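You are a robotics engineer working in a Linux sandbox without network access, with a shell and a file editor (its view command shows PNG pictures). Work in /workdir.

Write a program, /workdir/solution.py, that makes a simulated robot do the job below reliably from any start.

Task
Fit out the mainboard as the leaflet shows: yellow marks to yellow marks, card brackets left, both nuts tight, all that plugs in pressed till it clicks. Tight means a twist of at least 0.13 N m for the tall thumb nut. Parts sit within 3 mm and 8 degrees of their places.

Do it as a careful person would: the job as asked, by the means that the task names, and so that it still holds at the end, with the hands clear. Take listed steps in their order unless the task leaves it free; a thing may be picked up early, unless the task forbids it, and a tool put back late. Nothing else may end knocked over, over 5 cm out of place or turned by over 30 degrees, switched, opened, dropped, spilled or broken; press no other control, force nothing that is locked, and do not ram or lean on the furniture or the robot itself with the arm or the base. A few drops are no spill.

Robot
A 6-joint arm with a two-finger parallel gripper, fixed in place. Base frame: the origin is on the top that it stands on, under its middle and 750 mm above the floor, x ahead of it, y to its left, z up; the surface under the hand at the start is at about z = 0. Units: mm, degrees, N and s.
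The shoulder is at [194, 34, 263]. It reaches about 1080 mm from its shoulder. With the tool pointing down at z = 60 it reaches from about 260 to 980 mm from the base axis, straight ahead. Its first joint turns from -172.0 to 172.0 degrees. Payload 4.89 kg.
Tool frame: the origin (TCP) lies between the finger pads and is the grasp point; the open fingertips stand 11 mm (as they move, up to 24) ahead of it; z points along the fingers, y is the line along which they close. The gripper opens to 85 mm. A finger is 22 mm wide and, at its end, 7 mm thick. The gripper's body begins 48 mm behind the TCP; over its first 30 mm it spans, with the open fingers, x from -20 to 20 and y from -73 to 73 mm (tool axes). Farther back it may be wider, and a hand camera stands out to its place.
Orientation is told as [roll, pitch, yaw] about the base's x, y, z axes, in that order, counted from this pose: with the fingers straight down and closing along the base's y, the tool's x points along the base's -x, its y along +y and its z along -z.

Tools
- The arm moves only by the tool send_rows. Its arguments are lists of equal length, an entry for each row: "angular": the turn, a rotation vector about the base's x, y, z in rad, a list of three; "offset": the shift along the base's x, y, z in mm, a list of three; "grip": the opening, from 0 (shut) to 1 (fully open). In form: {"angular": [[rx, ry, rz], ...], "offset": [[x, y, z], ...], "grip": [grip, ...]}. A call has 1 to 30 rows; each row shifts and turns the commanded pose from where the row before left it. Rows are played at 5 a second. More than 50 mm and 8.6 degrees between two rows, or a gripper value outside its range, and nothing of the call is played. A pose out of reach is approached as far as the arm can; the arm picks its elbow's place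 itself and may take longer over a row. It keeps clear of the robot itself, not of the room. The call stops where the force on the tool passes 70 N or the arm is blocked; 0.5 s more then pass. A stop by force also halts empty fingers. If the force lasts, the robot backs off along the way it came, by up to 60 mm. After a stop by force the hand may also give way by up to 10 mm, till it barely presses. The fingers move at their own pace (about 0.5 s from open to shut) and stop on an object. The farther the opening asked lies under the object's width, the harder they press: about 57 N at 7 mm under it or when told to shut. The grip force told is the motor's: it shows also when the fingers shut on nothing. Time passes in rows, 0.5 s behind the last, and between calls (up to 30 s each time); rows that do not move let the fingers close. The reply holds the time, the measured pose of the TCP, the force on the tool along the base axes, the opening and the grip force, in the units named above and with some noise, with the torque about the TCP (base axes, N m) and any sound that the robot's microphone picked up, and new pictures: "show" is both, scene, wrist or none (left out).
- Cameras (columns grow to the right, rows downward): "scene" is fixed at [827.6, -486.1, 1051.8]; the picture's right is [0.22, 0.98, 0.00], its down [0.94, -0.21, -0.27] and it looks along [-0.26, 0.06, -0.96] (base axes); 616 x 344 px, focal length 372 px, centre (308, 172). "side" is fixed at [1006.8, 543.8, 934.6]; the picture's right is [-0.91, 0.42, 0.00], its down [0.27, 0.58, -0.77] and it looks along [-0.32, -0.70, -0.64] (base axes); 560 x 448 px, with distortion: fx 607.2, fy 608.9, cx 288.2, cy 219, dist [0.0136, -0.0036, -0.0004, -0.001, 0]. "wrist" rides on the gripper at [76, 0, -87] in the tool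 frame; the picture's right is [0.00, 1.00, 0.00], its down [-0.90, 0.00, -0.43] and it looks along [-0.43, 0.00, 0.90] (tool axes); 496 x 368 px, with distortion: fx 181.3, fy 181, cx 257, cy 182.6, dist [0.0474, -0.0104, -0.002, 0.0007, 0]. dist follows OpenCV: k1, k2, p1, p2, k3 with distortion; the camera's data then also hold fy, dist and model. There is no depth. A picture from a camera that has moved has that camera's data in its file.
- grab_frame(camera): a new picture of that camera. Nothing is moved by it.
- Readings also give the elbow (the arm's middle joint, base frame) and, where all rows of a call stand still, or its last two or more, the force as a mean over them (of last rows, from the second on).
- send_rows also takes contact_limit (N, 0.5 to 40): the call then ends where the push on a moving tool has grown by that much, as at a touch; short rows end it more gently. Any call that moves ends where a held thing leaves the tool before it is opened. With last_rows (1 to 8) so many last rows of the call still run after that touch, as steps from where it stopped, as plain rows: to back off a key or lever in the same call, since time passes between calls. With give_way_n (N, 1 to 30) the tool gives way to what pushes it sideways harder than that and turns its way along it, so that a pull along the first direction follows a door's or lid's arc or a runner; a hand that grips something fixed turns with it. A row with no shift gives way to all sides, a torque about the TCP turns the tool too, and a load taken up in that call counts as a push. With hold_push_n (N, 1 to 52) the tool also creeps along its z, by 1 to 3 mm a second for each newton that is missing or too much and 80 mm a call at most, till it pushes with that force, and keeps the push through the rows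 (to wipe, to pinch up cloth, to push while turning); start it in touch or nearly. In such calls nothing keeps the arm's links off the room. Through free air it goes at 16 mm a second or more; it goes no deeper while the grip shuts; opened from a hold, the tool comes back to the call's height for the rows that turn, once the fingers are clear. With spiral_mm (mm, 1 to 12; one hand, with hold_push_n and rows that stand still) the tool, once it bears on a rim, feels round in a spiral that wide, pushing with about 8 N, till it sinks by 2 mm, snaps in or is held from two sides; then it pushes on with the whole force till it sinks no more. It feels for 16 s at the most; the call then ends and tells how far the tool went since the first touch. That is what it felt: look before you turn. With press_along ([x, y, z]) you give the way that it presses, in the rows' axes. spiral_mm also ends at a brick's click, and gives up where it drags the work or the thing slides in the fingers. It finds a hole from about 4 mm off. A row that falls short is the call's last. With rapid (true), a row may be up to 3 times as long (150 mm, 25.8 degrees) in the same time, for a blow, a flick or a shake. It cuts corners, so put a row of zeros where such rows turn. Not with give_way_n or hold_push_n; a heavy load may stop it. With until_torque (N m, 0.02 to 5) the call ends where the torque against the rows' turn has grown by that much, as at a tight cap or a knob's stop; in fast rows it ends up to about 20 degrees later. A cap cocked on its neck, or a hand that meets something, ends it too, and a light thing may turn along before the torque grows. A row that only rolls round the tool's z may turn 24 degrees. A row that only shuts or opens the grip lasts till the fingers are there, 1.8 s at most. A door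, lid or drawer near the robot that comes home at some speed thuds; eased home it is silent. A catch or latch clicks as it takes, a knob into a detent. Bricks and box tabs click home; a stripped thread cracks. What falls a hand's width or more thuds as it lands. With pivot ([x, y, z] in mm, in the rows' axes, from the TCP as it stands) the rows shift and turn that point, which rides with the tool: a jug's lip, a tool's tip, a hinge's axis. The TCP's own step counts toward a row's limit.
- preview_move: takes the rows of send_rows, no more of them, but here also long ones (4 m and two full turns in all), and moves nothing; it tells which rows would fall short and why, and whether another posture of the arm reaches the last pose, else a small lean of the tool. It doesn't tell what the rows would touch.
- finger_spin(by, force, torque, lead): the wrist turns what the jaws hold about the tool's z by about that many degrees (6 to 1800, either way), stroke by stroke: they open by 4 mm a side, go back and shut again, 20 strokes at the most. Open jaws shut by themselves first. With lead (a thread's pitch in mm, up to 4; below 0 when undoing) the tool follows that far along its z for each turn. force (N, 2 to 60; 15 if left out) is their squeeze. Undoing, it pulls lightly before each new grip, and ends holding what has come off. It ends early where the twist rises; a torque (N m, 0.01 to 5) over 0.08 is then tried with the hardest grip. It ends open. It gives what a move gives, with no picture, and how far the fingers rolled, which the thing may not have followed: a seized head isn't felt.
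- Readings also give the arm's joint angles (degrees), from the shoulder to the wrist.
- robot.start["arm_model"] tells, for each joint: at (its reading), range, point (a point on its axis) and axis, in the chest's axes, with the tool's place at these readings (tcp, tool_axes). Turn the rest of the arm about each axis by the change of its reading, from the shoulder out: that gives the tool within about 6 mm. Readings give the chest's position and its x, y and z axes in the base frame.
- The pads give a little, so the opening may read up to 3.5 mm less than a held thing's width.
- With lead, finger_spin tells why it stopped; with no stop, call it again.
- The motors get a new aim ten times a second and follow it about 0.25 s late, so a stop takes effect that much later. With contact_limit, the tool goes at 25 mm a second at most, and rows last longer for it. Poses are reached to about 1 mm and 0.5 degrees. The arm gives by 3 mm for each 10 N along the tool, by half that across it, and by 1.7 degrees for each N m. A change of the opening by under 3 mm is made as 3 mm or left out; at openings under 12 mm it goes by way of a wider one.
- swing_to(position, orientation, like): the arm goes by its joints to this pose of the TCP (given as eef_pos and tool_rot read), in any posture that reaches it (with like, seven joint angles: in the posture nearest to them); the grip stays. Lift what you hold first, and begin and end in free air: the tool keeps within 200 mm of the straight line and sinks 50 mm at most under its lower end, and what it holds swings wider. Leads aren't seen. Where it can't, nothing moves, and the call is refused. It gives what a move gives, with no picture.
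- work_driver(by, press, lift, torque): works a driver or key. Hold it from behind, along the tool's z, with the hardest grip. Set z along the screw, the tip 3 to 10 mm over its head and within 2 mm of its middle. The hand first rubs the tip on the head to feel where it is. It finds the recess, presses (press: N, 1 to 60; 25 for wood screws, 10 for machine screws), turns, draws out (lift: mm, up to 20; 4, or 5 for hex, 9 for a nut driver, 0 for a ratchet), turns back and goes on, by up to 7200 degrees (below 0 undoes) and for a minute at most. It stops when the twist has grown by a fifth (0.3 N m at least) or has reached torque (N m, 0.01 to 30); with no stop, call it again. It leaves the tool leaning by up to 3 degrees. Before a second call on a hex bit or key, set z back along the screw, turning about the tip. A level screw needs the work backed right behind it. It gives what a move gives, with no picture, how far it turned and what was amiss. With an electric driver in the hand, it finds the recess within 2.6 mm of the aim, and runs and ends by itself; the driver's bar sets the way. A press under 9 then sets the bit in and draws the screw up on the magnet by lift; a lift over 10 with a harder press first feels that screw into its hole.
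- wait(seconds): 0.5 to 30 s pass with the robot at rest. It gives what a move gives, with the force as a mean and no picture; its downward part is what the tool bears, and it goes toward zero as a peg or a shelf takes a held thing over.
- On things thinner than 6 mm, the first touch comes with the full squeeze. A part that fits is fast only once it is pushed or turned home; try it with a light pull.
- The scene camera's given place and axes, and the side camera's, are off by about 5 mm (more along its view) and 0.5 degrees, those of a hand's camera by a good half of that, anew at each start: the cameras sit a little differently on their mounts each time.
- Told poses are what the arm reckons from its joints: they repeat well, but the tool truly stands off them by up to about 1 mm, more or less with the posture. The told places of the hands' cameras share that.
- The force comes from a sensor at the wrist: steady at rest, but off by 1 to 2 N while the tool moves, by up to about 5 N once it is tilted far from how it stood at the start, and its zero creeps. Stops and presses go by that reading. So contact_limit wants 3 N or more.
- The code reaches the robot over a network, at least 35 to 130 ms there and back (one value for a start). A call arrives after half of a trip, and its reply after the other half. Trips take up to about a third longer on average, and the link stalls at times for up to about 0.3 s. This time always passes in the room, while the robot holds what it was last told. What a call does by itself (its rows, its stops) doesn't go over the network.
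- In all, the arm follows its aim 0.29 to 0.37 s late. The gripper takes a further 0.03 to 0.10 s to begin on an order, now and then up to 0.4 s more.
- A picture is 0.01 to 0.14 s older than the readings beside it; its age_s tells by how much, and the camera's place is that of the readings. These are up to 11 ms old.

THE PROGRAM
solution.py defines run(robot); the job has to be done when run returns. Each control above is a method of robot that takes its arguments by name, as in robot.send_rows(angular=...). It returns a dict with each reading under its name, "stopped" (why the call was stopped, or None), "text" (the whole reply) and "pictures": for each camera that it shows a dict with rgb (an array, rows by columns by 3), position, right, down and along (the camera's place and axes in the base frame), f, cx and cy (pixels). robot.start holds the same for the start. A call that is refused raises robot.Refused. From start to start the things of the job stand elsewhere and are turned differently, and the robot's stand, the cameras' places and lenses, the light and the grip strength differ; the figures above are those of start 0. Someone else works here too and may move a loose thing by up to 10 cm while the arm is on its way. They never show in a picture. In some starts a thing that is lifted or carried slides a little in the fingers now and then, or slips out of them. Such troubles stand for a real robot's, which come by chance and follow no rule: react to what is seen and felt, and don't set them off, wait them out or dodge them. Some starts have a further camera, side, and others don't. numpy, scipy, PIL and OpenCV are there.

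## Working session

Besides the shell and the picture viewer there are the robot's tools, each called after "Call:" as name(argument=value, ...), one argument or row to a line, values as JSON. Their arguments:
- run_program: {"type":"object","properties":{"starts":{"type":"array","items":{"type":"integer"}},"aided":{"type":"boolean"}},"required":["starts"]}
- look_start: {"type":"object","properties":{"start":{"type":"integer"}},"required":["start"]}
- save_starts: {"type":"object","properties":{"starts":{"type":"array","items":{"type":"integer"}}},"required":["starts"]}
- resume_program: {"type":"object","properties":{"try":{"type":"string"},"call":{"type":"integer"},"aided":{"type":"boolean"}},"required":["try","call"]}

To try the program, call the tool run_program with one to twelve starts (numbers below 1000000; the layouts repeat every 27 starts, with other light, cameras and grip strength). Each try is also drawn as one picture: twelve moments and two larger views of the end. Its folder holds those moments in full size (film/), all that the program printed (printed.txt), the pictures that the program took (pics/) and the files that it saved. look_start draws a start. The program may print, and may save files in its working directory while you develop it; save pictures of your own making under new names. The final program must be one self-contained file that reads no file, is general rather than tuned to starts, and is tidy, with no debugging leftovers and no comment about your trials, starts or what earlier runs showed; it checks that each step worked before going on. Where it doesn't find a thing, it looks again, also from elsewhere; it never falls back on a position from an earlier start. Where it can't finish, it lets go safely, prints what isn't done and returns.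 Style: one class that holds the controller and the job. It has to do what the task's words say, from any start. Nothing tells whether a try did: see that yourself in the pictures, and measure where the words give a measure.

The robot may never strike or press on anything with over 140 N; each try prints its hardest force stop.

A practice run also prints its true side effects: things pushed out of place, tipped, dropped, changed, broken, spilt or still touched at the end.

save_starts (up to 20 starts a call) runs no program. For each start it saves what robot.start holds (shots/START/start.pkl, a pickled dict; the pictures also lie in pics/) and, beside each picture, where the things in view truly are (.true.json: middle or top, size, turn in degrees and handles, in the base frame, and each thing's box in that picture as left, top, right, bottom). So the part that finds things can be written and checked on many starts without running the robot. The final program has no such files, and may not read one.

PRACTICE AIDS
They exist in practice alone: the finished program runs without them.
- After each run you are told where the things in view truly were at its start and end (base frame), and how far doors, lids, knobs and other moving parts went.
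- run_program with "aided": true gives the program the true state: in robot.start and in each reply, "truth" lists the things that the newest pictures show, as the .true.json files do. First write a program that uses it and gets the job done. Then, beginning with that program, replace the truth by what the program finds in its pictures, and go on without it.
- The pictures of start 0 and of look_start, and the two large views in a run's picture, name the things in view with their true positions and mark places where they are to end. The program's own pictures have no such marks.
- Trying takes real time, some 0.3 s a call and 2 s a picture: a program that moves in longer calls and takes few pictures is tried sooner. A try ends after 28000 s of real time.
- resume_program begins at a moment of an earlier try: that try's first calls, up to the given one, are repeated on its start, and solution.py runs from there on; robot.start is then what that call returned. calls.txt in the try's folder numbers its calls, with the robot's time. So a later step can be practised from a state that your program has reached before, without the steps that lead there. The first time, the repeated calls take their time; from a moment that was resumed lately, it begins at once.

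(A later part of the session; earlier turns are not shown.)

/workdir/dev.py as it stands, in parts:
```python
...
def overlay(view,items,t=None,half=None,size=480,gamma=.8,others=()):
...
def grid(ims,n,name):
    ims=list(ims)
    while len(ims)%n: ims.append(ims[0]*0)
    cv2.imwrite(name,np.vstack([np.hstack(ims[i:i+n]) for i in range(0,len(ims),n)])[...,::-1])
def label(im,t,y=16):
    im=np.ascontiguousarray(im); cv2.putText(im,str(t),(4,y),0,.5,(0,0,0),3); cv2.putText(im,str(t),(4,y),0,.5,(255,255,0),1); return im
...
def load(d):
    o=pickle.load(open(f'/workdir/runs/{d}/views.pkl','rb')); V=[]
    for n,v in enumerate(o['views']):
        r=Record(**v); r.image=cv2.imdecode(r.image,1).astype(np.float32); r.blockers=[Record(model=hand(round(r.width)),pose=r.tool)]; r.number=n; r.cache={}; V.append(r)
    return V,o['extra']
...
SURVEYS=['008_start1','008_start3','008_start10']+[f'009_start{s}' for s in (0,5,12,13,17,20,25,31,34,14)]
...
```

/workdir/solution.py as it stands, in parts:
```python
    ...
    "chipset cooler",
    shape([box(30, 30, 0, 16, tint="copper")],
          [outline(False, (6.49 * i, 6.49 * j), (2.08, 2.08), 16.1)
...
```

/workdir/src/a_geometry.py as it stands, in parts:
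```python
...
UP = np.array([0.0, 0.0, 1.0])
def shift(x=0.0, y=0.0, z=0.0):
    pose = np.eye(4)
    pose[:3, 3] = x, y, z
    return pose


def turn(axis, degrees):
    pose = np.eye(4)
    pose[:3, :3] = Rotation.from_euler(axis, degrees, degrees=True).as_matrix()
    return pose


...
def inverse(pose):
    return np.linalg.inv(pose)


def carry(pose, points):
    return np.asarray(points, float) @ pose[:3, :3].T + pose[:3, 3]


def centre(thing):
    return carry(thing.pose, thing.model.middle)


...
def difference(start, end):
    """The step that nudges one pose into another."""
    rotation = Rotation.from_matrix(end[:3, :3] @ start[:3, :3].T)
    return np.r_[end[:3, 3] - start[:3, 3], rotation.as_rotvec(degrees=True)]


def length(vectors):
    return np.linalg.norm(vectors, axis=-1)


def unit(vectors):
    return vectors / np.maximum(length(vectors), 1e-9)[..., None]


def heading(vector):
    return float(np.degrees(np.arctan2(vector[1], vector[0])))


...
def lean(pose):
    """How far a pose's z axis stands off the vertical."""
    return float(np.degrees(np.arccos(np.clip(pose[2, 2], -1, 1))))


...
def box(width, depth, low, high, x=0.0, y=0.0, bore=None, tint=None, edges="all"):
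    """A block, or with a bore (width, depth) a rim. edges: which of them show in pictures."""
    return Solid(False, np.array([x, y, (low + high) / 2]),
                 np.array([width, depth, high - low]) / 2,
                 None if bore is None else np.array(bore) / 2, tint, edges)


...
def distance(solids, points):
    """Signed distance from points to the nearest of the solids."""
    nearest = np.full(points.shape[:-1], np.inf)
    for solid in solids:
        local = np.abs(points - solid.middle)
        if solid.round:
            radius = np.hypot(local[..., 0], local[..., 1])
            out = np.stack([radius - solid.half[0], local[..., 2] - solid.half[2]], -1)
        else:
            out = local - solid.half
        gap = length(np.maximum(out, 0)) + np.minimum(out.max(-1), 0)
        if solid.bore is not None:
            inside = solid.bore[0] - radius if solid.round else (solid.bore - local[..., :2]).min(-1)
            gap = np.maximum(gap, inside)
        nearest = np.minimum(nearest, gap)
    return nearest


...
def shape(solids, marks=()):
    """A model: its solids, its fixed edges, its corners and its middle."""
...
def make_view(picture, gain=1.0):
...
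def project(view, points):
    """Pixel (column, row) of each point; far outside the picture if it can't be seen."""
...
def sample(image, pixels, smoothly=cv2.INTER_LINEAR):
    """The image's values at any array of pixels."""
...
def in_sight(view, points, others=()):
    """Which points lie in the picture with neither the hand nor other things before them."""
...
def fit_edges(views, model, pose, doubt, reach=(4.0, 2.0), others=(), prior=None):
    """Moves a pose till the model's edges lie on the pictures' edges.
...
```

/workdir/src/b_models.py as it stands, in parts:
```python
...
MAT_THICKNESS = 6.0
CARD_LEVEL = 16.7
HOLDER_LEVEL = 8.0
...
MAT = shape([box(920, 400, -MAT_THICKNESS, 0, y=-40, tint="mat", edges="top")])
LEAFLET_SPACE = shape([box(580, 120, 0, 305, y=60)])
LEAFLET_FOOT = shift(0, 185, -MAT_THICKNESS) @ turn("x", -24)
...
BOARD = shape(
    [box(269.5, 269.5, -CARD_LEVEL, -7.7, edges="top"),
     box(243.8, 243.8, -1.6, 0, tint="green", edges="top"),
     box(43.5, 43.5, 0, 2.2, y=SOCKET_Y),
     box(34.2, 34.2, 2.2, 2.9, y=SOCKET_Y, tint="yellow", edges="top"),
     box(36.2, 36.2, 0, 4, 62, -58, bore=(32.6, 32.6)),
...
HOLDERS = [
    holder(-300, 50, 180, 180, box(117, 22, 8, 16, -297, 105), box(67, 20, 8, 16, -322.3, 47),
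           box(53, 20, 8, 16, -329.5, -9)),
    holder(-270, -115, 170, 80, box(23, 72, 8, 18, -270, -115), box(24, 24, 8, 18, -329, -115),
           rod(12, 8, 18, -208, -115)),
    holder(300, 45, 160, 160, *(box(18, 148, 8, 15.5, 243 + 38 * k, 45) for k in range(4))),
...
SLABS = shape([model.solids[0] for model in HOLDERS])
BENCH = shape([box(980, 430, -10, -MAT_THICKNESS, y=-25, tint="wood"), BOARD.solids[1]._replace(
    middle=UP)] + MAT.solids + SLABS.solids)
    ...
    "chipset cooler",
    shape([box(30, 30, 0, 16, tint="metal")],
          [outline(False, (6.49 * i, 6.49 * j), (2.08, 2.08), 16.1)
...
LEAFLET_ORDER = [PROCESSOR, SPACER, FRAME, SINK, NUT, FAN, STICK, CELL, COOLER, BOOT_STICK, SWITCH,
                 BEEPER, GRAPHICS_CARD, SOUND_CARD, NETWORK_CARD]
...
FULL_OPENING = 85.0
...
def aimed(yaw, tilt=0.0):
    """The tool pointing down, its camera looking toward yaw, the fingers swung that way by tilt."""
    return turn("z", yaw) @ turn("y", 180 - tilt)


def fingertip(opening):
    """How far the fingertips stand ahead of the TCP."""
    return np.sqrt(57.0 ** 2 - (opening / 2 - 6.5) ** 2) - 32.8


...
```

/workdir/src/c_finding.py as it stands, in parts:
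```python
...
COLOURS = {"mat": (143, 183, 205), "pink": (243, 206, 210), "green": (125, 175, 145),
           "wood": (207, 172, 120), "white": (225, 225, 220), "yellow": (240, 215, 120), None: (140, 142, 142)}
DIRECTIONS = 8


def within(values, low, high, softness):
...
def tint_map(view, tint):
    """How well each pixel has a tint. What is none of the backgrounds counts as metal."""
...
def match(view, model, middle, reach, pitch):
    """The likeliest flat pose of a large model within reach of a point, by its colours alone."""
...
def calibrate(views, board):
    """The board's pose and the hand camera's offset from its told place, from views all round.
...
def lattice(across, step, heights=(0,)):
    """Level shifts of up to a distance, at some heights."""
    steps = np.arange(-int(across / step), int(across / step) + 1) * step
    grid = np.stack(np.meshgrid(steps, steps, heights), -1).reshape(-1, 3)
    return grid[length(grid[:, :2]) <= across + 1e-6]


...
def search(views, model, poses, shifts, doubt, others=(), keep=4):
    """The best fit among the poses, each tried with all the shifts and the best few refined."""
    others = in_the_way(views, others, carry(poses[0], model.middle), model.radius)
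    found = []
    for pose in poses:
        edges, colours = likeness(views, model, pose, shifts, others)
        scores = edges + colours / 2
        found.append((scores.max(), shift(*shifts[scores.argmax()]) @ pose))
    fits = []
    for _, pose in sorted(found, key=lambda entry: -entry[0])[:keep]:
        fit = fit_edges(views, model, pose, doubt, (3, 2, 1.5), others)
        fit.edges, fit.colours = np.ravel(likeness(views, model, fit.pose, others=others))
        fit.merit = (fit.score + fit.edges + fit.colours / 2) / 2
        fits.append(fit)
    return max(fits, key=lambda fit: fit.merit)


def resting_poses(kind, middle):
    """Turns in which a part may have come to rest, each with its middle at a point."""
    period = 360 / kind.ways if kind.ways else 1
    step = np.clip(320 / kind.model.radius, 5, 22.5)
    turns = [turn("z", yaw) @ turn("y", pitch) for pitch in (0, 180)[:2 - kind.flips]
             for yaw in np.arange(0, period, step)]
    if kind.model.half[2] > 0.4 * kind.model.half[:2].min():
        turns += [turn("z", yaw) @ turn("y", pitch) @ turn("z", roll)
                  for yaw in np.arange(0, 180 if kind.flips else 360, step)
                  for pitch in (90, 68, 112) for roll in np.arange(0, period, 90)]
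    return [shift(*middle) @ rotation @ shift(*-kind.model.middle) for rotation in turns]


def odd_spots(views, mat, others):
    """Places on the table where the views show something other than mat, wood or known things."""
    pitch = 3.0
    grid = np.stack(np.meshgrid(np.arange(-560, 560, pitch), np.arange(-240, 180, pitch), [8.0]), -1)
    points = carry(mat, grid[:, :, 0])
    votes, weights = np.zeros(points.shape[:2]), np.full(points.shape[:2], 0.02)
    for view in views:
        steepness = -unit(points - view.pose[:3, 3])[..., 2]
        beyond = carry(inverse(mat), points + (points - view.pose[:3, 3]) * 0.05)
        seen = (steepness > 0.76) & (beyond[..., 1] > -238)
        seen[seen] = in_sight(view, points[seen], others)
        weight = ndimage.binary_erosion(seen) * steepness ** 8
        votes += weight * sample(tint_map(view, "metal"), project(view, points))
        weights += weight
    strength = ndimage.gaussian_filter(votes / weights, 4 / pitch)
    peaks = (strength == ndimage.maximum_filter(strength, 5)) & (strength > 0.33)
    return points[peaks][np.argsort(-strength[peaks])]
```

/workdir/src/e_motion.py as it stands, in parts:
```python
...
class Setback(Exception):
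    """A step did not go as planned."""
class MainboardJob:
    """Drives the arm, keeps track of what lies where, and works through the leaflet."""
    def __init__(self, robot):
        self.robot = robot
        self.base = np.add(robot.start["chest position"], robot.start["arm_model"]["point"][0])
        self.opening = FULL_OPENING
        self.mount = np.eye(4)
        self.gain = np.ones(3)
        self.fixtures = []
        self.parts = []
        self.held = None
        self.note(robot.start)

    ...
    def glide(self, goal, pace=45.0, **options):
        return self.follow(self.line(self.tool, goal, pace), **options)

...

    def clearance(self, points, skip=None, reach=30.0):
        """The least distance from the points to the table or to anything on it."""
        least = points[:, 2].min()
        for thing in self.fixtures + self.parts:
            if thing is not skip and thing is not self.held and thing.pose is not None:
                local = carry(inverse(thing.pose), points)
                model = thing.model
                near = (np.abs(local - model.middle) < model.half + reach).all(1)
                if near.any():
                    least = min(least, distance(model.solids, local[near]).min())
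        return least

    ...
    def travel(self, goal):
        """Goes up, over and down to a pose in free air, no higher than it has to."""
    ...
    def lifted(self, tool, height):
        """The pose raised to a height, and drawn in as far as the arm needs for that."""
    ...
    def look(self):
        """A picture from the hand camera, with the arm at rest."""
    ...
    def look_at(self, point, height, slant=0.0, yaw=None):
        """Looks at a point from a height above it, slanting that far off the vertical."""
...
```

```bash
cd /workdir; cat > src/f_seeing.py <<'E'

    def others(self, part=None):
        """Everything but the part that may stand in the way of a look."""
        return [thing for thing in self.fixtures + self.parts
                if thing is not part and thing.pose is not None and thing.model is not LEAFLET_SPACE]

    def furnish(self, mat):
        self.mat = mat
        self.fixtures = ([Record(model=LEAFLET_SPACE, pose=mat @ LEAFLET_FOOT), self.board]
                         + [Record(model=model, pose=mat) for model in [MAT] + HOLDERS])

    def find_mat(self):
        """Finds the mat roughly with the fixed camera, or else by looking all round."""
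        self.glide(self.lifted(self.tool, 380))
        view = make_view(self.robot.start["pictures"]["scene"])
        for bearing in (0, -45, 45, 90, None):
            found = match(view, BENCH, UP * MAT_THICKNESS, 950, 12)
            if found.score > 0.55:
                return self.furnish(found.pose)
            if bearing is not None:
                self.travel(turn("z", bearing) @ shift(560, 0, 480) @ aimed(180, -25))
                view = self.look()
        raise Setback("the mat was not found")

    def find_board(self):
        """Finds the holders and the board from high up, and takes the mat's blue as a colour gauge."""
        for x, y in ((0, -40), (150, -120), (-150, 0)):
            view = self.look_at(carry(self.mat, (x, y, 0)), 450, 10, heading(-self.mat[:3, 1]))
            gain = COLOURS["mat"] / np.median(sample(view.image, project(view, carry(
                self.mat, [(x, y, 0) for x in (-430, -180, 180, 420) for y in range(-200, 140, 20)]))), 0)
            self.gain, view.image = self.gain * gain, np.float32(view.image * gain)
            turns = [turn("z", yaw) for yaw in (0, -1.5, 1.5)]
            doubt = [4, 4, 0.01, 0.01, 0.01, 1]
            slabs = search([view], SLABS, [self.mat @ t for t in turns], lattice(40, 3), doubt)
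            rough = match(view, BOARD, carry(slabs.pose, UP * CARD_LEVEL), 160, 4).pose
            turns += [turn("z", yaw) @ t for yaw in (90, 180, 270) for t in turns]
            board = search([view], BOARD, [rough @ t for t in turns], lattice(14, 2), doubt)
            if min(slabs.merit, board.merit) > 0.3:
                self.board.pose = board.pose
                return self.furnish(slabs.pose)
        raise Setback("the board was not found")

    def feel_level(self):
        """Touches a bare spot of the board to learn how high everything lies."""
        spot = carry(self.board.pose, (0, -80, fingertip(0)))
        tool = shift(*spot) @ aimed(heading(-self.tool[:3, 0]))
        self.opening = 0.0
        self.travel(shift(z=14) @ tool)
        if not self.lower(shift(z=-8) @ tool, 4):
            raise Setback("the board was not felt")
        error = shift(z=self.tool[2, 3] - spot[2])
        self.glide(shift(z=40) @ tool)
        self.board.pose = error @ self.board.pose
        self.furnish(error @ self.mat)

    def survey(self):
        """Pictures of the whole mat, from a height that clears all that may be on it."""
        self.opening = FULL_OPENING
        return [self.look_at(carry(self.mat, (x, y, 0)), 250, 8, heading(-self.mat[:3, 1]))
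                for number, x in enumerate((470, 290, 110, -120, -330))
                for y in (120, -30, -180)[::1 if number % 2 else -1]]

    def get_bearings(self):
        self.find_mat()
        self.find_board()
        self.feel_level()
        self.opening = FULL_OPENING
        middle = self.board.pose[:3, 3]
        around = [self.look_at(middle, 165, 12, heading(self.mat[:3, 0]) - yaw)
                  for yaw in (0, 90, 180, 270)]
        views = self.survey()
        found = calibrate(around + nearest(views, middle, 4), self.board.pose)
        if found.score < 0.4:
            raise Setback("the hand camera could not be calibrated")
        self.mount, self.board.pose = found.mount, found.pose
        for view in views:
            view.pose = view.told @ self.mount
        self.furnish(fit_edges(views, SLABS, self.mat, [4, 4, 0.01, 0.01, 0.01, 1], (5, 3, 2)).pose)
        for kind in LEAFLET_ORDER:
            homes = [self.mat @ home for home in kind.homes] or [None] * len(kind.seats)
            self.parts += [Record(kind=kind, model=kind.model, pose=home, seat=None, done=False)
                           for home in homes]
        self.take_stock(views)

    def take_stock(self, views):
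        """Checks that the loose parts lie where expected, and looks for those that don't."""
        loose = [part for part in self.parts if part.seat is None]
        for part in loose:
            if part.pose is not None and (near := nearest(views, centre(part), 3)):
                fit = search(near, part.model, [part.pose], lattice(6, 1.5), [2, 2, 1, 2, 2, 3],
                             self.others(part))
                part.pose = fit.pose if fit.merit > SURE else None
        for spot in odd_spots(views, self.mat, self.others()):
            lost = [part for part in loose if part.pose is None]
            if lost and self.clearance(spot[None], among=self.parts) > 6:
                self.identify(nearest(views, spot, 3), spot, lost)

    def identify(self, views, spot, candidates):
        """Finds out which of the parts lies at a spot, and how."""
        fits = []
        for part in {part.kind.name: part for part in candidates}.values():
            radius = part.model.radius
            shifts = lattice(4 + 0.45 * radius, 2, (-6, 0, 6))
            fits.append((search(views, part.model, resting_poses(part.kind, spot + UP * radius / 8),
                                shifts, [2, 2, 2, 12, 12, 12], self.others(part)), part))
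        fit, part = max(fits, key=lambda entry: entry[0].merit)
        if fit.merit > SURE:
            part.pose = fit.pose
        return fit.merit > SURE
E
python - <<'E'
s=open('src/c_finding.py').read()
s=s.replace('''DIRECTIONS = 8
''','''DIRECTIONS = 8
SURE = 0.45
''')
s=s.replace('''def odd_spots(''','''def nearest(views, point, count):
    """Those of the views that show a point best."""
    showing = [view for view in views if in_sight(view, point[None])[0]]
    ranked = sorted(showing, key=lambda view: length(view.pose[:3, 3] - point))
    return [view for view in ranked[:count] if unit(view.pose[:3, 3] - point)[2] > 0.6]


def odd_spots(''')
open('src/c_finding.py','w').write(s)
s=open('src/a_geometry.py').read()
s=s.replace('''    nearest = np.full(points.shape[:-1], np.inf)''','''    least = np.full(points.shape[:-1], np.inf)''').replace('''        nearest = np.minimum(nearest, gap)
    return nearest''','''        least = np.minimum(least, gap)
    return least''')
open('src/a_geometry.py','w').write(s)
s=open('src/e_motion.py').read()
s=s.replace('''        self.fixtures = []
''','''        self.mat = None
        self.board = Record(model=BOARD, pose=None)
        self.fixtures = []
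''')
s=s.replace('''    def clearance(self, points, skip=None, reach=30.0):
        """The least distance from the points to the table or to anything on it."""
        least = points[:, 2].min()
        for thing in self.fixtures + self.parts:''','''    def lower(self, goal, force):
        """Goes toward a pose by feel, and tells whether something was met on the way."""
        return bool(self.glide(goal, 2.0, contact_limit=force)["stopped"])

    def clearance(self, points, skip=None, reach=30.0, among=None):
        """The least distance from the points to the table or to anything on it."""
        least = np.inf if among else points[:, 2].min()
        for thing in among or self.fixtures + self.parts:''')
open('src/e_motion.py','w').write(s)
E
cat > t5.py <<'E'
from dev import *
CAL=pickle.load(open('cal.pkl','rb')); ims=[]
_s=search
def search(views,model,poses,*a,**k):
    f=_s(views,model,poses,*a,**k); LOG.append((model,f)); return f
name=lambda m:[k.name[:5] for k in LEAFLET_ORDER if k.model is m][0]
fm=lambda f:f'{f.merit:.2f}({f.score:.2f},{f.edges:.2f},{f.colours:.2f})'
for d in SURVEYS[int(sys.argv[1]):int(sys.argv[2])]:
    V,x=load(d); mount,B,M=CAL[d]; LOG=[]; t=time.time()
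    j=MainboardJob(Record(start=x['start'])); j.furnish(match(make_view(x['start']['pictures']['scene']),BENCH,UP*6,950,12).pose)
    j.look_at=lambda *a:V[0]; j.find_board(); print(d,[fm(f) for m,f in LOG],difference(M,j.mat).round(1)[[0,1,5]],difference(B,j.board.pose).round(1)[[0,1,5]],j.gain.round(2),round(time.time()-t,1))
    j.board.pose=B; j.furnish(M); V=V[5:]; LOG=[]
    for v in V: v.pose=v.told@mount; v.image=np.float32(v.image*j.gain)
    for kind in LEAFLET_ORDER:
        homes = [M @ home for home in kind.homes] or [None] * len(kind.seats)
        j.parts += [Record(kind=kind, model=kind.model, pose=home, seat=None, done=False) for home in homes]
    idf=j.identify
    def ident(vs,spot,c):
        global LOG
        if LOG: print('  homes',[(name(m),fm(f)) for m,f in LOG if f.merit<.68])
        LOG=[]; t=time.time(); r=idf(vs,spot,c); R=sorted(LOG,key=lambda r:-r[1].merit); LOG=[]; m,f=R[0]
        print('  ',carry(inverse(M),spot)[:2].round(),*[name(m)+fm(f) for m,f in R[:2]],f'z {carry(f.pose,m.middle)[2]:.1f} lean {lean(f.pose):.0f} t {time.time()-t:.0f}',flush=True)
        ims.append(label(overlay(vs[0],[(m,f.pose)],t=spot,half=max(32,m.radius),size=160),f'{d[9:]} {name(m)} {f.merit:.2f}'))
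    j.identify=ident; j.take_stock(V); print('  lost',[p.kind.name for p in j.parts if p.pose is None],round(time.time()-t))
grid(ims,11,sys.argv[3])
E
(timeout 550 python -u t5.py 0 3 v/a.png > tmp/o1 2>&1 & timeout 550 python -u t5.py 3 6 v/b.png > tmp/o2 2>&1; wait); cat tmp/o1 tmp/o2
```

```text
008_start1 [] [ 4.3 -1.5  0. ] [ 4.3 -1.2  0.1] [1.01 1.04 1.03] 5.0
Traceback (most recent call last):
  File "/workdir/t5.py", line 24, in <module>
    j.identify=ident; j.take_stock(V); print('  lost',[p.kind.name for p in j.parts if p.pose is None],round(time.time()-t))
                      ~~~~~~~~~~~~^^^
  File "/workdir/solution.py", line 1119, in take_stock
  File "/workdir/t5.py", line 21, in ident
    LOG=[]; t=time.time(); r=idf(vs,spot,c); R=sorted(LOG,key=lambda r:-r[1].merit); LOG=[]; m,f=R[0]
                                                                                                 ~^^^
IndexError: list index out of range
009_start0 [] [-1.3  2.9 -0. ] [-0.9  1.5 -0.1] [1.14 1.17 1.14] 5.1
Traceback (most recent call last):
  File "/workdir/t5.py", line 24, in <module>
    j.identify=ident; j.take_stock(V); print('  lost',[p.kind.name for p in j.parts if p.pose is None],round(time.time()-t))
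                      ~~~~~~~~~~~~^^^
  File "/workdir/solution.py", line 1119, in take_stock
  File "/workdir/t5.py", line 21, in ident
    LOG=[]; t=time.time(); r=idf(vs,spot,c); R=sorted(LOG,key=lambda r:-r[1].merit); LOG=[]; m,f=R[0]
                                                                                                 ~^^^
IndexError: list index out of range
```

```bash
cd /workdir; sed -i 's/^name=lambda/import dev; dev.search=search\nname=lambda/' t5.py; export OMP_NUM_THREADS=1 OPENBLAS_NUM_THREADS=1; (timeout 550 python -u t5.py 0 3 v/a.png > tmp/o1 2>&1 & timeout 550 python -u t5.py 3 6 v/b.png > tmp/o2 2>&1; wait); cat tmp/o1 tmp/o2
```

```text
008_start1 ['0.63(0.68,0.32,0.52)', '0.70(0.75,0.31,0.69)'] [ 4.3 -1.5  0. ] [ 4.3 -1.2  0.1] [1.01 1.04 1.03] 4.5
  homes [('fan', '0.68(0.72,0.34,0.60)'), ('coin ', '0.68(0.70,0.31,0.68)'), ('graph', '0.63(0.64,0.28,0.68)')]
   [ 307. -210.] thumb0.60(0.72,0.19,0.59) space0.51(0.63,0.14,0.49) z 16.0 lean 91 t 5
   [478. -27.] power0.64(0.77,0.26,0.51) beepe0.52(0.61,0.21,0.45) z 11.0 lean 179 t 4
   [ 406. -135.] beepe0.72(0.79,0.28,0.73) space0.50(0.73,0.27,0.00) z 13.3 lean 93 t 4
   [ 145. -222.] space0.69(0.79,0.35,0.51) thumb0.39(0.46,0.13,0.39) z 12.8 lean 1 t 3
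   [ 232. -171.] thumb0.58(0.70,0.16,0.62) space0.46(0.63,0.12,0.36) z 24.0 lean 90 t 3
   [ 103. -168.] space0.76(0.84,0.41,0.54) chips0.38(0.47,0.15,0.31) z 12.1 lean 1 t 2
   [412. 108.] chips0.60(0.84,0.20,0.34) z 14.8 lean 0 t 1
  lost [] 28
008_start3 ['0.58(0.58,0.32,0.52)', '0.68(0.70,0.31,0.68)'] [0.4 3.8 0.3] [0.9 2.3 0.3] [1.08 1.05 1.04] 4.7
  homes [('proce', '0.61(0.58,0.28,0.73)'), ('fan', '0.61(0.66,0.30,0.51)'), ('boot ', '0.63(0.63,0.31,0.63)'), ('graph', '0.60(0.59,0.31,0.59)')]
   [ 349. -171.] power0.68(0.72,0.26,0.76) thumb0.43(0.40,0.20,0.51) z 12.0 lean 90 t 5
   [ 316. -219.] thumb0.55(0.63,0.15,0.64) space0.54(0.59,0.20,0.56) z 16.4 lean 89 t 4
   [ 253. -141.] thumb0.58(0.61,0.19,0.73) space0.55(0.59,0.21,0.59) z 15.9 lean 90 t 4
   [ 118. -204.] space0.71(0.75,0.37,0.61) beepe0.64(0.80,0.40,0.15) z 12.8 lean 1 t 3
   [193.  72.] space0.79(0.81,0.42,0.70) beepe0.53(0.66,0.39,0.04) z 12.6 lean 0 t 3
   [ 430. -183.] beepe0.63(0.63,0.27,0.73) chips0.30(0.34,0.11,0.30) z 8.0 lean 1 t 2
   [ 376. -120.] chips0.67(0.83,0.25,0.54) z 14.8 lean 0 t 1
  lost [] 29
008_start10 ['0.61(0.61,0.33,0.53)', '0.71(0.73,0.31,0.75)'] [-0.4  1.6 -0.1] [-0.3 -0.3 -0.1] [0.99 0.99 0.99] 4.8
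  homes [('proce', '0.67(0.63,0.32,0.80)'), ('heat ', '0.27(0.33,0.05,0.31)'), ('fan', '0.62(0.66,0.31,0.52)'), ('coin ', '0.66(0.66,0.32,0.68)'), ('graph', '0.59(0.56,0.29,0.65)'), ('netwo', '0.66(0.70,0.33,0.56)')]
   [ -77. -204.] heat 0.64(0.69,0.29,0.61) chips0.46(0.66,0.11,0.32) z 21.6 lean 1 t 46
   [406.  93.] power0.64(0.67,0.27,0.67) chips0.49(0.55,0.20,0.47) z 12.9 lean 90 t 6
   [ 313. -180.] thumb0.56(0.63,0.17,0.66) space0.54(0.59,0.17,0.63) z 16.4 lean 89 t 4
   [ 103. -210.] space0.71(0.78,0.36,0.57) beepe0.59(0.71,0.38,0.16) z 13.1 lean 1 t 4
   [ 289. -120.] beepe0.71(0.75,0.33,0.70) space0.44(0.64,0.24,-0.00) z 14.7 lean 57 t 4
   [ 190. -198.] space0.71(0.81,0.37,0.50) thumb0.66(0.71,0.32,0.57) z 20.8 lean 1 t 3
   [ 232. -195.] chips0.42(0.50,0.22,0.27) thumb0.37(0.39,0.15,0.38) z 21.6 lean 78 t 3
   [ 394. -177.] chips0.61(0.83,0.19,0.39) thumb0.42(0.56,0.11,0.32) z 14.9 lean 1 t 2
  lost ['thumb nut'] 78
009_start0 ['0.59(0.58,0.33,0.56)', '0.69(0.71,0.30,0.73)'] [-1.3  2.9 -0. ] [-0.9  1.5 -0.1] [1.14 1.17 1.14] 4.7
  homes [('heat ', '0.29(0.35,0.06,0.33)'), ('fan', '0.65(0.67,0.35,0.58)'), ('graph', '0.59(0.63,0.33,0.43)'), ('netwo', '0.63(0.65,0.31,0.61)')]
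   [ -71. -204.] heat 0.64(0.69,0.30,0.58) space0.45(0.66,0.10,0.30) z 21.7 lean 2 t 45
   [427. -12.] power0.65(0.72,0.25,0.66) space0.46(0.68,0.25,-0.00) z 12.2 lean 90 t 5
   [ 238. -135.] space0.56(0.59,0.24,0.58) thumb0.48(0.49,0.14,0.68) z 20.0 lean 95 t 4
   [163. -87.] space0.74(0.75,0.41,0.62) beepe0.60(0.69,0.44,0.13) z 12.8 lean 1 t 4
   [ 397. -150.] chips0.63(0.81,0.19,0.50) thumb0.43(0.53,0.10,0.46) z 14.9 lean 1 t 3
   [415.  69.] beepe0.71(0.73,0.33,0.73) thumb0.43(0.42,0.16,0.55) z 13.3 lean 89 t 2
   [ 178. -222.] thumb0.41(0.50,0.14,0.37) z 11.0 lean 176 t 2
   [ 235. -225.] thumb0.47(0.55,0.19,0.41) z 15.3 lean 91 t 2
  lost ['thumb nut'] 73
009_start5 ['0.62(0.60,0.35,0.57)', '0.63(0.59,0.28,0.76)'] [ 1.4  0.1 -0.1] [ 0.7 -0.2 -0.2] [1.04 1.02 0.99] 4.9
  homes [('proce', '0.61(0.50,0.33,0.79)'), ('socke', '0.65(0.61,0.33,0.73)'), ('fan', '0.55(0.57,0.31,0.45)'), ('coin ', '0.66(0.67,0.34,0.63)'), ('graph', '0.63(0.57,0.37,0.63)'), ('sound', '0.65(0.62,0.34,0.66)'), ('netwo', '0.64(0.66,0.30,0.63)')]
   [ 433. -159.] power0.66(0.64,0.29,0.75) thumb0.45(0.47,0.20,0.49) z 12.0 lean 91 t 5
   [ 319. -192.] thumb0.53(0.59,0.17,0.59) chips0.51(0.57,0.18,0.56) z 17.9 lean 95 t 4
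   [ 247. -144.] thumb0.47(0.48,0.18,0.56) space0.46(0.50,0.16,0.53) z 14.5 lean 69 t 4
   [163. -93.] space0.70(0.67,0.39,0.68) beepe0.58(0.69,0.45,0.02) z 13.0 lean 1 t 3
   [424.  12.] chips0.60(0.71,0.30,0.39) space0.45(0.74,0.18,-0.03) z 15.5 lean 174 t 3
   [ 202. -198.] space0.65(0.72,0.32,0.51) beepe0.55(0.75,0.35,0.00) z 21.0 lean 2 t 1
   [-347.   63.] beepe0.38(0.51,0.07,0.37) z 9.8 lean 68 t 1
   [-332.   63.] beepe0.33(0.25,0.04,0.73) z 9.6 lean 67 t 1
  lost ['beeper'] 27
009_start12 ['0.56(0.58,0.29,0.51)', '0.68(0.70,0.30,0.72)'] [ 1.5  0.5 -0.2] [ 2.1 -1.2 -0.1] [0.92 0.96 0.99] 4.6
  homes [('fan', '0.62(0.67,0.33,0.49)'), ('graph', '0.64(0.62,0.34,0.63)')]
   [ 388. -135.] power0.68(0.73,0.29,0.68) space0.46(0.66,0.26,-0.01) z 12.1 lean 96 t 5
   [ 235. -216.] thumb0.60(0.72,0.25,0.47) space0.45(0.50,0.20,0.41) z 15.9 lean 87 t 4
   [ 277. -165.] thumb0.59(0.69,0.18,0.62) chips0.45(0.50,0.12,0.56) z 24.3 lean 91 t 4
   [ 346. -153.] beepe0.68(0.78,0.28,0.62) space0.50(0.74,0.27,0.01) z 13.0 lean 89 t 3
   [ 157. -201.] space0.70(0.80,0.35,0.49) chips0.33(0.42,0.12,0.25) z 20.6 lean 0 t 2
   [-326.   63.] chips0.60(0.66,0.31,0.48) space0.26(0.40,0.10,0.01) z 8.4 lean 89 t 1
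   [-224. -150.] space0.75(0.79,0.38,0.67) z 7.9 lean 80 t 0
  lost [] 25
```

```bash
cd /workdir; cat > t8.py <<'E'
from dev import *
CAL=pickle.load(open('cal.pkl','rb')); ims=[]
for d in [SURVEYS[int(k)] for k in sys.argv[1:]]:
    V,x=load(d); mount,B,M=CAL[d]; V=V[5:]
    g=carry(M,np.stack(np.meshgrid(np.arange(-400,560,1.),np.arange(170,-260,-1.),[8.]),-1)[:,:,0]); out=np.zeros(g.shape,np.uint8); best=np.full(g.shape[:2],1e9)
    for v in V:
        v.pose=v.told@mount; p=project(v,g); dd=np.where(in_sight(v,g.reshape(-1,3)).reshape(g.shape[:2]),length(g-v.pose[:3,3]),1e9); m=dd<best
        out[m]=np.clip(sample(v.image,p),0,255)[m]; best=np.minimum(best,dd)
    ims.append(label(out,d))
grid(ims,2,'v/a.png')
E
python t8.py 2 3 4 5
```

```text
(no output)
```

View /workdir/v/a.png

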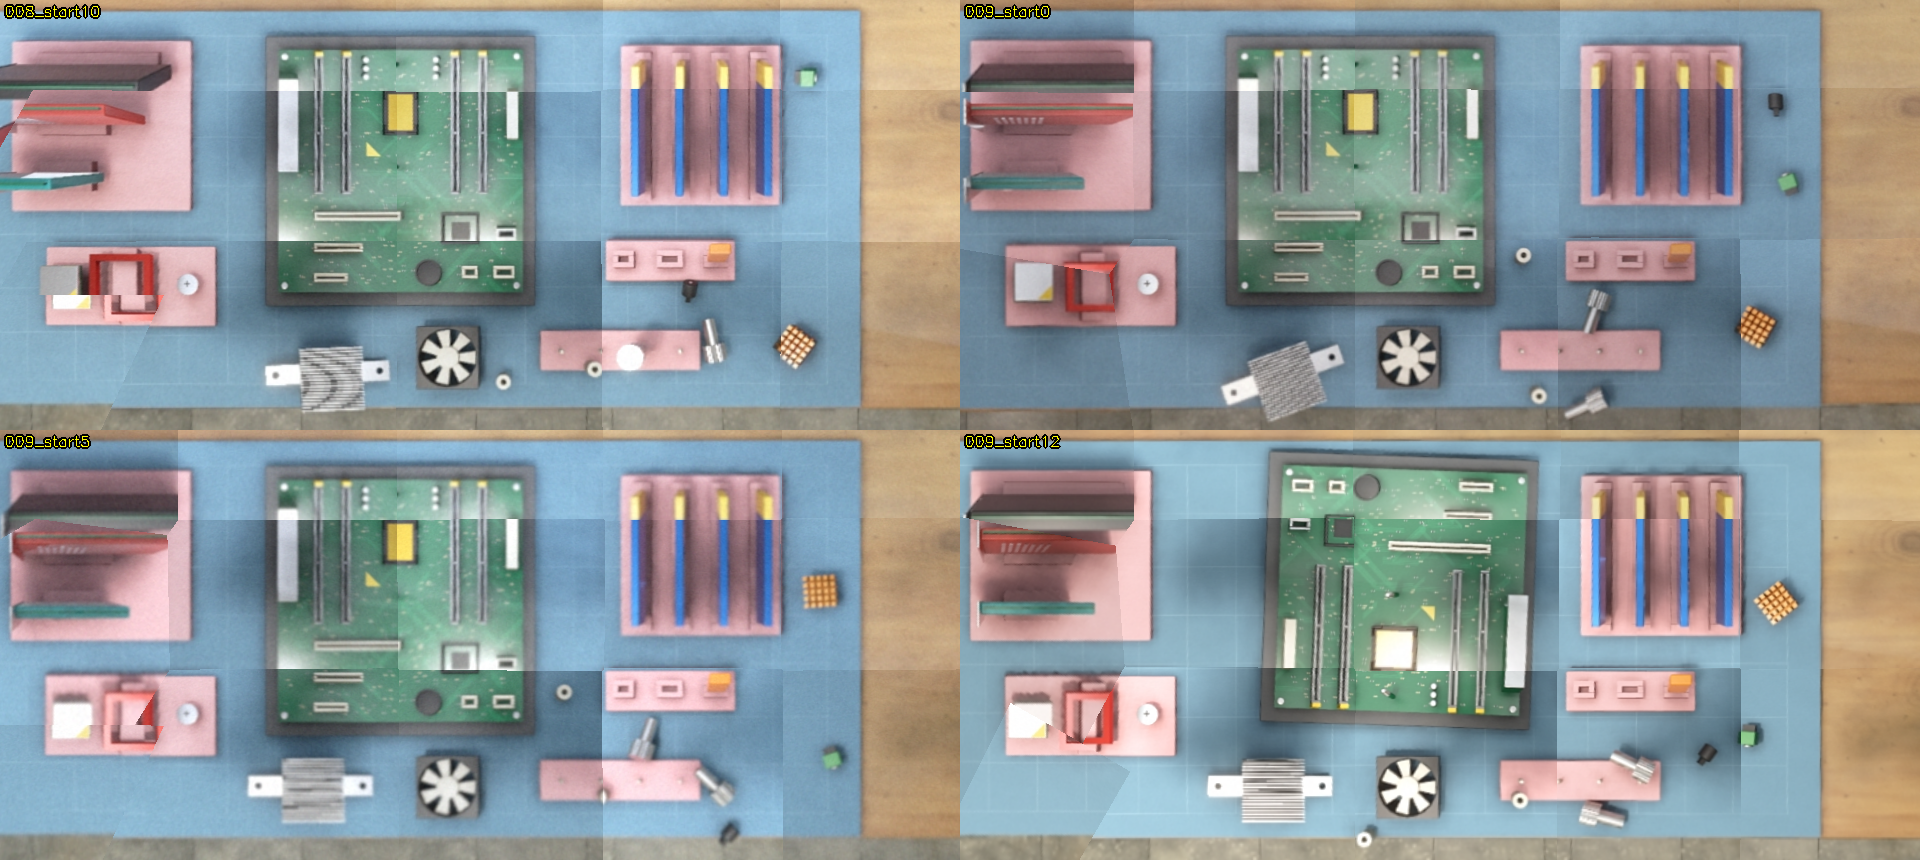

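```bash
cd /workdir; python - <<'E'
s=open('src/c_finding.py').read()
s=s.replace('''    "teal":''','''    "copper": (36, 24, (0.15, 2), (0.08, 2)),
    "teal":''')
s=s[:s.index("def resting_poses(")]+'''def resting_poses(kind, spot):
    """Turns in which a part may have come to rest, each with its lowest point level with a spot."""
    model = kind.model
    period = 360 / kind.ways if kind.ways else 1
    step = np.clip(320 / model.radius, 5, 22.5)
    turns = [turn("z", yaw) @ turn("y", pitch) for pitch in (0, 180)[:2 - kind.flips]
             for yaw in np.arange(0, period, step)]
    if model.half[2] > 0.6 * model.half[:2].min():
        rolls = [roll for roll in np.arange(0, period, 90)
                 if model.half[int(roll % 180 / 90)] < 2 * model.half[:2].min()]
        turns += [turn("z", yaw) @ turn("y", pitch) @ turn("z", roll)
                  for yaw in np.arange(0, 180 if kind.flips else 360, step)
                  for pitch in (90, 68, 112) for roll in rolls]
    turns = [rotation @ shift(*-model.middle) for rotation in turns]
    return [shift(*spot - UP * carry(pose, model.corners)[:, 2].min()) @ pose for pose in turns]


def nearest(views, point, count):
    """Those of the views that show a point best."""
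    showing = [view for view in views if in_sight(view, point[None])[0]]
    ranked = sorted(showing, key=lambda view: length(view.pose[:3, 3] - point))
    return [view for view in ranked[:count] if unit(view.pose[:3, 3] - point)[2] > 0.6]


def odd_spots(views, mat, others, size):
    """Places on the mat's level where the views show something of a size that is not yet known."""
    pitch = 3.0
    grid = np.stack(np.meshgrid(np.arange(-560, 560, pitch), np.arange(-252, 180, pitch), [8.1]), -1)
    grid = grid[:, :, 0]
    points = carry(mat, grid)
    by_holder = distance(SLABS.solids, grid) < 9
    votes, weights = np.zeros(grid.shape[:2]), np.zeros(grid.shape[:2])
    for view in views:
        rays = unit(grid - carry(inverse(mat), view.pose[:3, 3]))
        seen = rays[..., 2] < -0.76
        ground = grid[seen] - rays[seen] * 8.1 / rays[seen][:, 2:]
        outside = (np.abs(ground - MAT.middle) - MAT.half)[:, :2].max(1)
        pixels = project(view, points[seen])
        usual = np.max([expected * sample(tint_map(view, tint), pixels) for tint, expected in
                        (("mat", outside < 5), ("wood", outside > -5), ("pink", by_holder[seen]))], 0)
        odd, useful = np.zeros(seen.shape), seen.copy()
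        odd[seen] = 1 - usual
        useful[seen] = in_sight(view, points[seen], others) & (ground[:, 1] > 2 - 240)
        weight = ndimage.binary_erosion(useful) * rays[..., 2] ** 8
        votes, weights = votes + weight * odd, weights + weight
    blur = max(0.3 * size, 3.5) / pitch
    strength = (ndimage.gaussian_filter(votes / (weights + 0.02), blur)
                / np.maximum(ndimage.gaussian_filter(weights / (weights + 0.02), blur), 0.6))
    peaks = (strength == ndimage.maximum_filter(strength, 5)) & (strength > 0.28)
    return carry(mat, grid[peaks][np.argsort(-strength[peaks])] * (1, 1, 0))
'''
s=s.replace('''        fit.merit = (fit.score + fit.edges + fit.colours / 2) / 2
''','''        fit.merit = min((fit.score + fit.edges + fit.colours / 2) / 2, 0.15 + 1.2 * fit.colours)
''')
open('src/c_finding.py','w').write(s)
s=open('src/b_models.py').read()
s=s.replace('box(30, 30, 0, 16, tint="metal")','box(30, 30, 0, 16, tint="copper")')
open('src/b_models.py','w').write(s)
s=open('src/f_seeing.py').read()
s=s[:s.index("        for spot in odd_spots(")]+'''        for kind in sorted(LEAFLET_ORDER, key=lambda kind: -kind.model.radius):
            if lost := [part for part in loose if part.kind is kind and part.pose is None]:
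                self.look_for(lost, views)

    def look_for(self, lost, views):
        """Searches the views for parts of one kind, wherever they show something unknown."""
        kind, others = lost[0].kind, self.others()
        shifts = lattice(3 + 0.25 * kind.model.radius, 2, (-MAT_THICKNESS, 0, HOLDER_LEVEL))
        fits = [search(near, kind.model, resting_poses(kind, spot), shifts, [2, 2, 2, 12, 12, 12], others)
                for spot in odd_spots(views, self.mat, others, kind.model.radius)[:10]
                if (near := nearest(views, spot, 3))]
        for fit in sorted(fits, key=lambda fit: -fit.merit):
            rests = abs(self.clearance(carry(fit.pose, kind.model.skin))) < 3
            if lost and rests and fit.merit > SURE:
                lost.pop().pose = fit.pose
'''
s=s.replace('''        return [self.look_at(carry(self.mat, (x, y, 0)), 250, 8, heading(-self.mat[:3, 1]))''','''        return [self.look_at(carry(self.mat, (x, y, 0)), 250, 0, heading(-self.mat[:3, 1]))''').replace("for y in (120, -30, -180)[","for y in (125, -65, -255)[")
open('src/f_seeing.py','w').write(s)
s=open('src/e_motion.py').read()
s=s.replace('''reach=30.0, among=None):''','''reach=30.0):''').replace('''        least = np.inf if among else points[:, 2].min()
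        for thing in among or self.fixtures + self.parts:''','''        least = points[:, 2].min() - (self.mat[2, 3] - MAT_THICKNESS)
        for thing in self.fixtures + self.parts:''').replace("self.mat = None","self.mat = shift(z=MAT_THICKNESS)")
open('src/e_motion.py','w').write(s)
s=open('t5.py').read()
s=s[:s.index("    idf=j.identify")]+'''    idf=j.look_for
    def ident(lost,views):
        global LOG
        LOG=[]; t=time.time(); L=list(lost); idf(lost,views); R=sorted(LOG,key=lambda r:-r[1].merit); m=L[0].model
        print('  ',name(m),len(R),f'{time.time()-t:.0f}s',*[('*' if any(p.pose is f.pose for p in L) else '')+fm(f)+f'{carry(inverse(M)@f.pose,m.middle).round().astype(int)}L{lean(f.pose):.0f}' for m,f in R[:len(L)+1]],flush=True)
        for p in L:
            if p.pose is not None: ims.append(label(overlay(nearest(V,centre(p),1)[0],[(m,p.pose)],t=centre(p),half=max(26,m.radius),size=130),f'{d[9:]} {name(m)}'))
    j.look_for=ident; j.take_stock(V); print('  lost',[p.kind.name for p in j.parts if p.pose is None],round(time.time()-t))
grid(ims,14,sys.argv[3])
'''
s=s.replace("j.find_board(); print(d,[fm(f) for m,f in LOG],","j.find_board(); print(d,[round(f.merit,2) for m,f in LOG],")
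open('t5.py','w').write(s)
E
export OMP_NUM_THREADS=1 OPENBLAS_NUM_THREADS=1; (timeout 570 python -u t5.py 0 7 v/a.png > tmp/o1 2>&1 & timeout 570 python -u t5.py 7 13 v/b.png > tmp/o2 2>&1; wait); cat tmp/o1 tmp/o2 | sed 's/(0\.[0-9,.-]*)//g; s/\[ */[/g; s/  */ /g'
```

```text
008_start1 [np.float64, np.float64] [4.3 -1.5 0. ] [4.3 -1.2 0.1] [1.01 1.04 1.03] 4.7
 thumb 7 7s *0.60[315 -216 10]L91 *0.58[239 -172 18]L90 0.41[425 120 6]L69
 chips 5 2s *0.73[423 117 9]L0 0.32[476 -36 7]L176
 power 10 10s *0.64[479 -29 5]L179 0.50[406 -135 5]L174
 beepe 10 8s *0.72[408 -138 7]L90 0.52[-65 -204 4]L1
 space 10 2s *0.75[104 -168 7]L2 *0.70[144 -221 7]L0 0.37[303 -203 15]L89
 lost [] 35
008_start3 [np.float64, np.float64] [0.4 3.8 0.3] [0.9 2.3 0.3] [1.08 1.05 1.04] 4.2
 thumb 7 6s *0.58[261 -138 10]L89 0.41[381 -114 7]L67 0.41[347 -171 13]L172
 chips 6 2s *0.74[380 -119 9]L0 0.15[197 75 17]L176
 power 10 9s *0.68[347 -170 6]L92 0.46[429 -183 5]L174
 beepe 10 8s *0.70[426 -182 7]L88 0.42[-65 -168 1]L69
 space 10 3s *0.79[192 73 7]L0 *0.71[118 -204 7]L1 0.54[314 -222 15]L91
 lost ['thumb nut'] 31
008_start10 [np.float64, np.float64] [-0.4 1.6 -0.1] [-0.3 -0.3 -0.1] [0.99 0.99 0.99] 4.5
 heat 3 8s *0.64[-73 -203 16]L1 0.29[292 -168 8]L6
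 thumb 7 6s *0.54[312 -170 8]L85 0.41[396 93 4]L92 0.41[394 -176 10]L109
 chips 6 2s *0.71[395 -175 9]L0 0.19[196 -198 0]L168
 power 10 9s *0.64[405 93 6]L93 0.42[290 -118 10]L178
 beepe 10 8s *0.71[289 -121 9]L57 0.58[-47 -219 7]L93
 space 10 3s *0.71[190 -196 15]L0 *0.71[103 -210 7]L1 0.39[306 -186 9]L75
 lost ['thumb nut'] 40
009_start0 [np.float64, np.float64] [-1.3 2.9 -0. ] [-0.9 1.5 -0.1] [1.14 1.17 1.14] 4.3
 heat 3 8s *0.54[-77 -207 15]L4 0.30[230 -140 10]L5
 thumb 9 8s 0.51[234 -142 8]L92 0.50[-40 -187 12]L63 *0.47[226 -232 9]L91
 chips 7 2s *0.71[396 -156 9]L1 0.23[181 -235 16]L174
 power 10 10s *0.49[415 69 6]L174 0.41[431 -10 7]L90
 beepe 10 9s 0.31[162 -86 3]L1 0.31[238 -128 2]L68
 space 10 3s *0.74[162 -86 7]L1 *0.70[177 -224 7]L1 0.65[-117 -224 2]L70
 lost ['beeper'] 46
009_start5 [np.float64, np.float64] [1.4 0.1 -0.1] [0.7 -0.2 -0.2] [1.04 1.02 0.99] 4.5
 thumb 9 8s *0.53[312 -183 12]L95 *0.51[246 -139 13]L72 0.43[-131 -184 9]L78
 chips 7 2s *0.71[420 9 9]L175 0.20[210 -196 3]L175
 power 10 9s *0.66[432 -157 7]L91 0.43[329 -233 5]L172
 beepe 10 7s *0.64[328 -235 7]L90 0.42[-343 60 7]L68
 space 10 3s *0.70[163 -93 7]L1 *0.65[203 -194 15]L2 0.61[-385 -25 0]L91
 lost [] 34
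009_start12 [np.float64, np.float64] [1.5 0.5 -0.2] [2.1 -1.2 -0.1] [0.92 0.96 0.99] 4.2
 thumb 10 9s *0.60[243 -216 10]L88 *0.59[272 -163 19]L91 0.41[388 -136 14]L174
 chips 10 3s *0.72[417 -2 8]L1 0.20[161 -199 2]L167
 power 10 8s *0.68[388 -135 6]L96 0.45[348 -152 6]L168
 beepe 10 7s *0.68[345 -155 7]L90 0.47[249 -204 7]L67
 space 10 3s 0.75[-217 -149 2]L80 *0.70[157 -197 15]L0 0.38[272 -164 17]L71
 lost ['spacer'] 35
009_start13 [np.float64, np.float64] [-0.6 -0.4 -0.3] [-1.4 0.1 -0.5] [1.38 1.29 1.25] 4.5
 thumb 7 6s *0.58[304 -205 11]L91 *0.54[218 -140 12]L93 0.41[469 -99 15]L179
 chips 5 2s *0.75[421 -6 9]L178 0.30[474 -90 8]L175
 power 10 9s *0.61[469 -98 4]L74 0.59[-320 63 3]L176
 beepe 10 7s *0.67[364 -89 7]L88 0.40[-60 -170 11]L107
 space 10 3s *0.73[195 -1 6]L1 *0.69[177 -42 7]L2 0.42[-131 -177 17]L63
 lost [] 32
009_start17 [np.float64, np.float64] [-1.7 1.3 -0. ] [-2.6 2.2 -0.1] [0.82 0.89 0.93] 4.8
 heat 10 21s *0.62[-67 -212 15]L1 0.43[269 -89 25]L5
 thumb 10 7s 0.40[427 54 8]L64 0.39[249 -179 5]L87 0.33[-228 -93 10]L93
 chips 10 2s *0.72[427 53 9]L0 0.44[58 175 9]L178
 power 10 8s 0.15[234 -182 2]L95 0.15[-231 -128 7]L71
 beepe 10 8s 0.15[-271 -9 1]L89 0.15[-269 -9 1]L92
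 space 10 3s 0.22[228 -189 16]L114 0.21[-271 -15 3]L109 0.19[252 -180 17]L67
 lost ['spacer', 'spacer', 'thumb nut', 'thumb nut', 'power switch', 'beeper'] 54
009_start20 [np.float64, np.float64] [0.1 -2.1 -0. ] [1.1 -3.4 -0.1] [0.87 0.95 0.97] 4.4
 fan 10 11s *0.62[75 -201 9]L1 0.41[-321 64 7]L178
 thumb 10 8s *0.61[228 -123 10]L86 *0.61[283 -222 10]L90 0.42[-334 -146 4]L91
 chips 10 3s *0.65[452 13 9]L0 0.29[222 174 8]L179
 power 10 9s *0.64[451 -38 6]L92 0.38[338 -63 8]L88
 beepe 10 8s *0.65[336 -61 10]L50 0.41[-340 94 8]L68
 space 10 3s *0.71[187 127 7]L1 *0.69[159 86 7]L1 0.65[-382 -13 9]L106
 lost [] 46
009_start25 [np.float64, np.float64] [-0.6 -6. 0.6] [-1.7 -4.9 0.4] [1. 1.02 1.04] 4.4
 fan 5 6s *0.66[36 -194 9]L1 0.25[230 -65 9]L171
 thumb 7 7s *0.59[234 -220 21]L179 0.46[300 -205 4]L86 0.44[214 -67 5]L74
 chips 6 2s *0.71[435 -175 9]L179 0.38[475 29 8]L177
 power 10 10s *0.63[218 -58 8]L89 0.46[-62 -201 4]L172
 beepe 10 9s *0.71[478 21 5]L178 0.58[-64 -205 11]L111
 space 10 3s *0.72[170 -34 7]L0 *0.66[166 -172 15]L0 0.54[298 -216 16]L80
 lost ['thumb nut'] 42
009_start31 [np.float64, np.float64] [-2.8 -4.2 0.2] [-4.2 -3.3 -0.1] [0.95 0.97 0.99] 4.7
 thumb 10 9s *0.51[222 -221 10]L91 *0.47[316 -153 10]L92 0.40[468 67 3]L79
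 chips 10 3s *0.65[371 -160 9]L1 0.29[475 57 8]L177
 power 10 9s *0.63[474 57 2]L89 0.44[422 -128 4]L169
 beepe 10 8s *0.60[424 -131 7]L89 0.47[-346 56 2]L66
 space 10 3s 0.81[-219 -35 2]L77 0.79[263 -194 2]L76 0.78[240 -195 2]L74
 lost [] 36
009_start34 [np.float64, np.float64] [0.7 -1.7 0. ] [1.1 -3.1 -0. ] [0.94 0.99 1. ] 4.2
 thumb 10 8s *0.56[285 -150 13]L97 0.43[244 -224 7]L90 0.41[428 72 10]L106
 chips 10 3s *0.71[421 72 9]L0 0.24[472 0 8]L176
 power 10 9s *0.64[465 -6 1]L96 0.46[224 -133 4]L178
 beepe 10 8s *0.65[222 -137 7]L91 0.39[467 -7 0]L68
 space 10 3s 0.77[-219 -35 2]L77 *0.72[198 91 7]L3 *0.66[188 -147 7]L2
 lost ['thumb nut'] 35
009_start14 [np.float64, np.float64] [6.6 -3.6 0.6] [8. -1.3 0.3] [0.9 0.91 0.9 ] 4.1
 thumb 10 9s *0.59[229 -126 10]L91 *0.56[269 -227 10]L90 0.49[-51 -187 5]L87
 chips 8 2s *0.69[335 -215 9]L179 0.33[201 174 8]L177
 power 10 9s *0.68[475 -114 0]L91 0.45[423 70 6]L175
 beepe 10 8s *0.74[424 73 7]L92 0.40[229 -117 7]L73
 space 10 3s *0.80[-49 -190 2]L75 *0.78[-127 -191 2]L73 0.70[165 91 7]L1
 lost [] 35
```

```bash
cd /workdir; cat > t9.py <<'E'
from dev import *
import dev
CAL=pickle.load(open('cal.pkl','rb')); ims=[]
_m=ndimage.maximum_filter
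def mf(a,n):
    global S
    if n==5: S=a
    return _m(a,n)
ndimage.maximum_filter=mf
for d in [SURVEYS[int(k)] for k in sys.argv[1:]]:
    V,x=load(d); mount,B,M=CAL[d]
    j=MainboardJob(Record(start=x['start'])); j.furnish(M); j.look_at=lambda *a:V[0]; j.find_board(); j.board.pose=B; j.furnish(M); V=V[5:]
    for v in V: v.pose=v.told@mount; v.image=np.float32(v.image*j.gain)
    for kind in LEAFLET_ORDER: j.parts += [Record(kind=kind, model=kind.model, pose=M@home, seat=None, done=False) for home in kind.homes]
    j.take_stock(V); sp=odd_spots(V,M,j.others(),10)
    g=carry(M,np.stack(np.meshgrid(np.arange(-560,560,1.5),np.arange(177,-255,-1.5),[8.]),-1)[:,:,0]); out=np.zeros(g.shape,np.uint8); best=np.full(g.shape[:2],1e9)
    for v in V:
        p=project(v,g); dd=np.where(in_sight(v,g.reshape(-1,3)).reshape(g.shape[:2]),length(g-v.pose[:3,3]),1e9); m=dd<best
        out[m]=np.clip(sample(v.image,p),0,255)[m]; best=np.minimum(best,dd)
    s=cv2.resize(np.uint8(np.clip(S[::-1]*255,0,255)),out.shape[1::-1]); s=np.dstack([s]*3)
    for p in carry(inverse(M),sp): cv2.circle(s,(int((p[0]+560)/1.5),int((177-p[1])/1.5)),8,(255,0,0),1)
    ims+=[label(out,d),s]
grid(ims,2,'v/a.png')
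E
python t9.py 3 7 10 12
```

```text
(no output)
```

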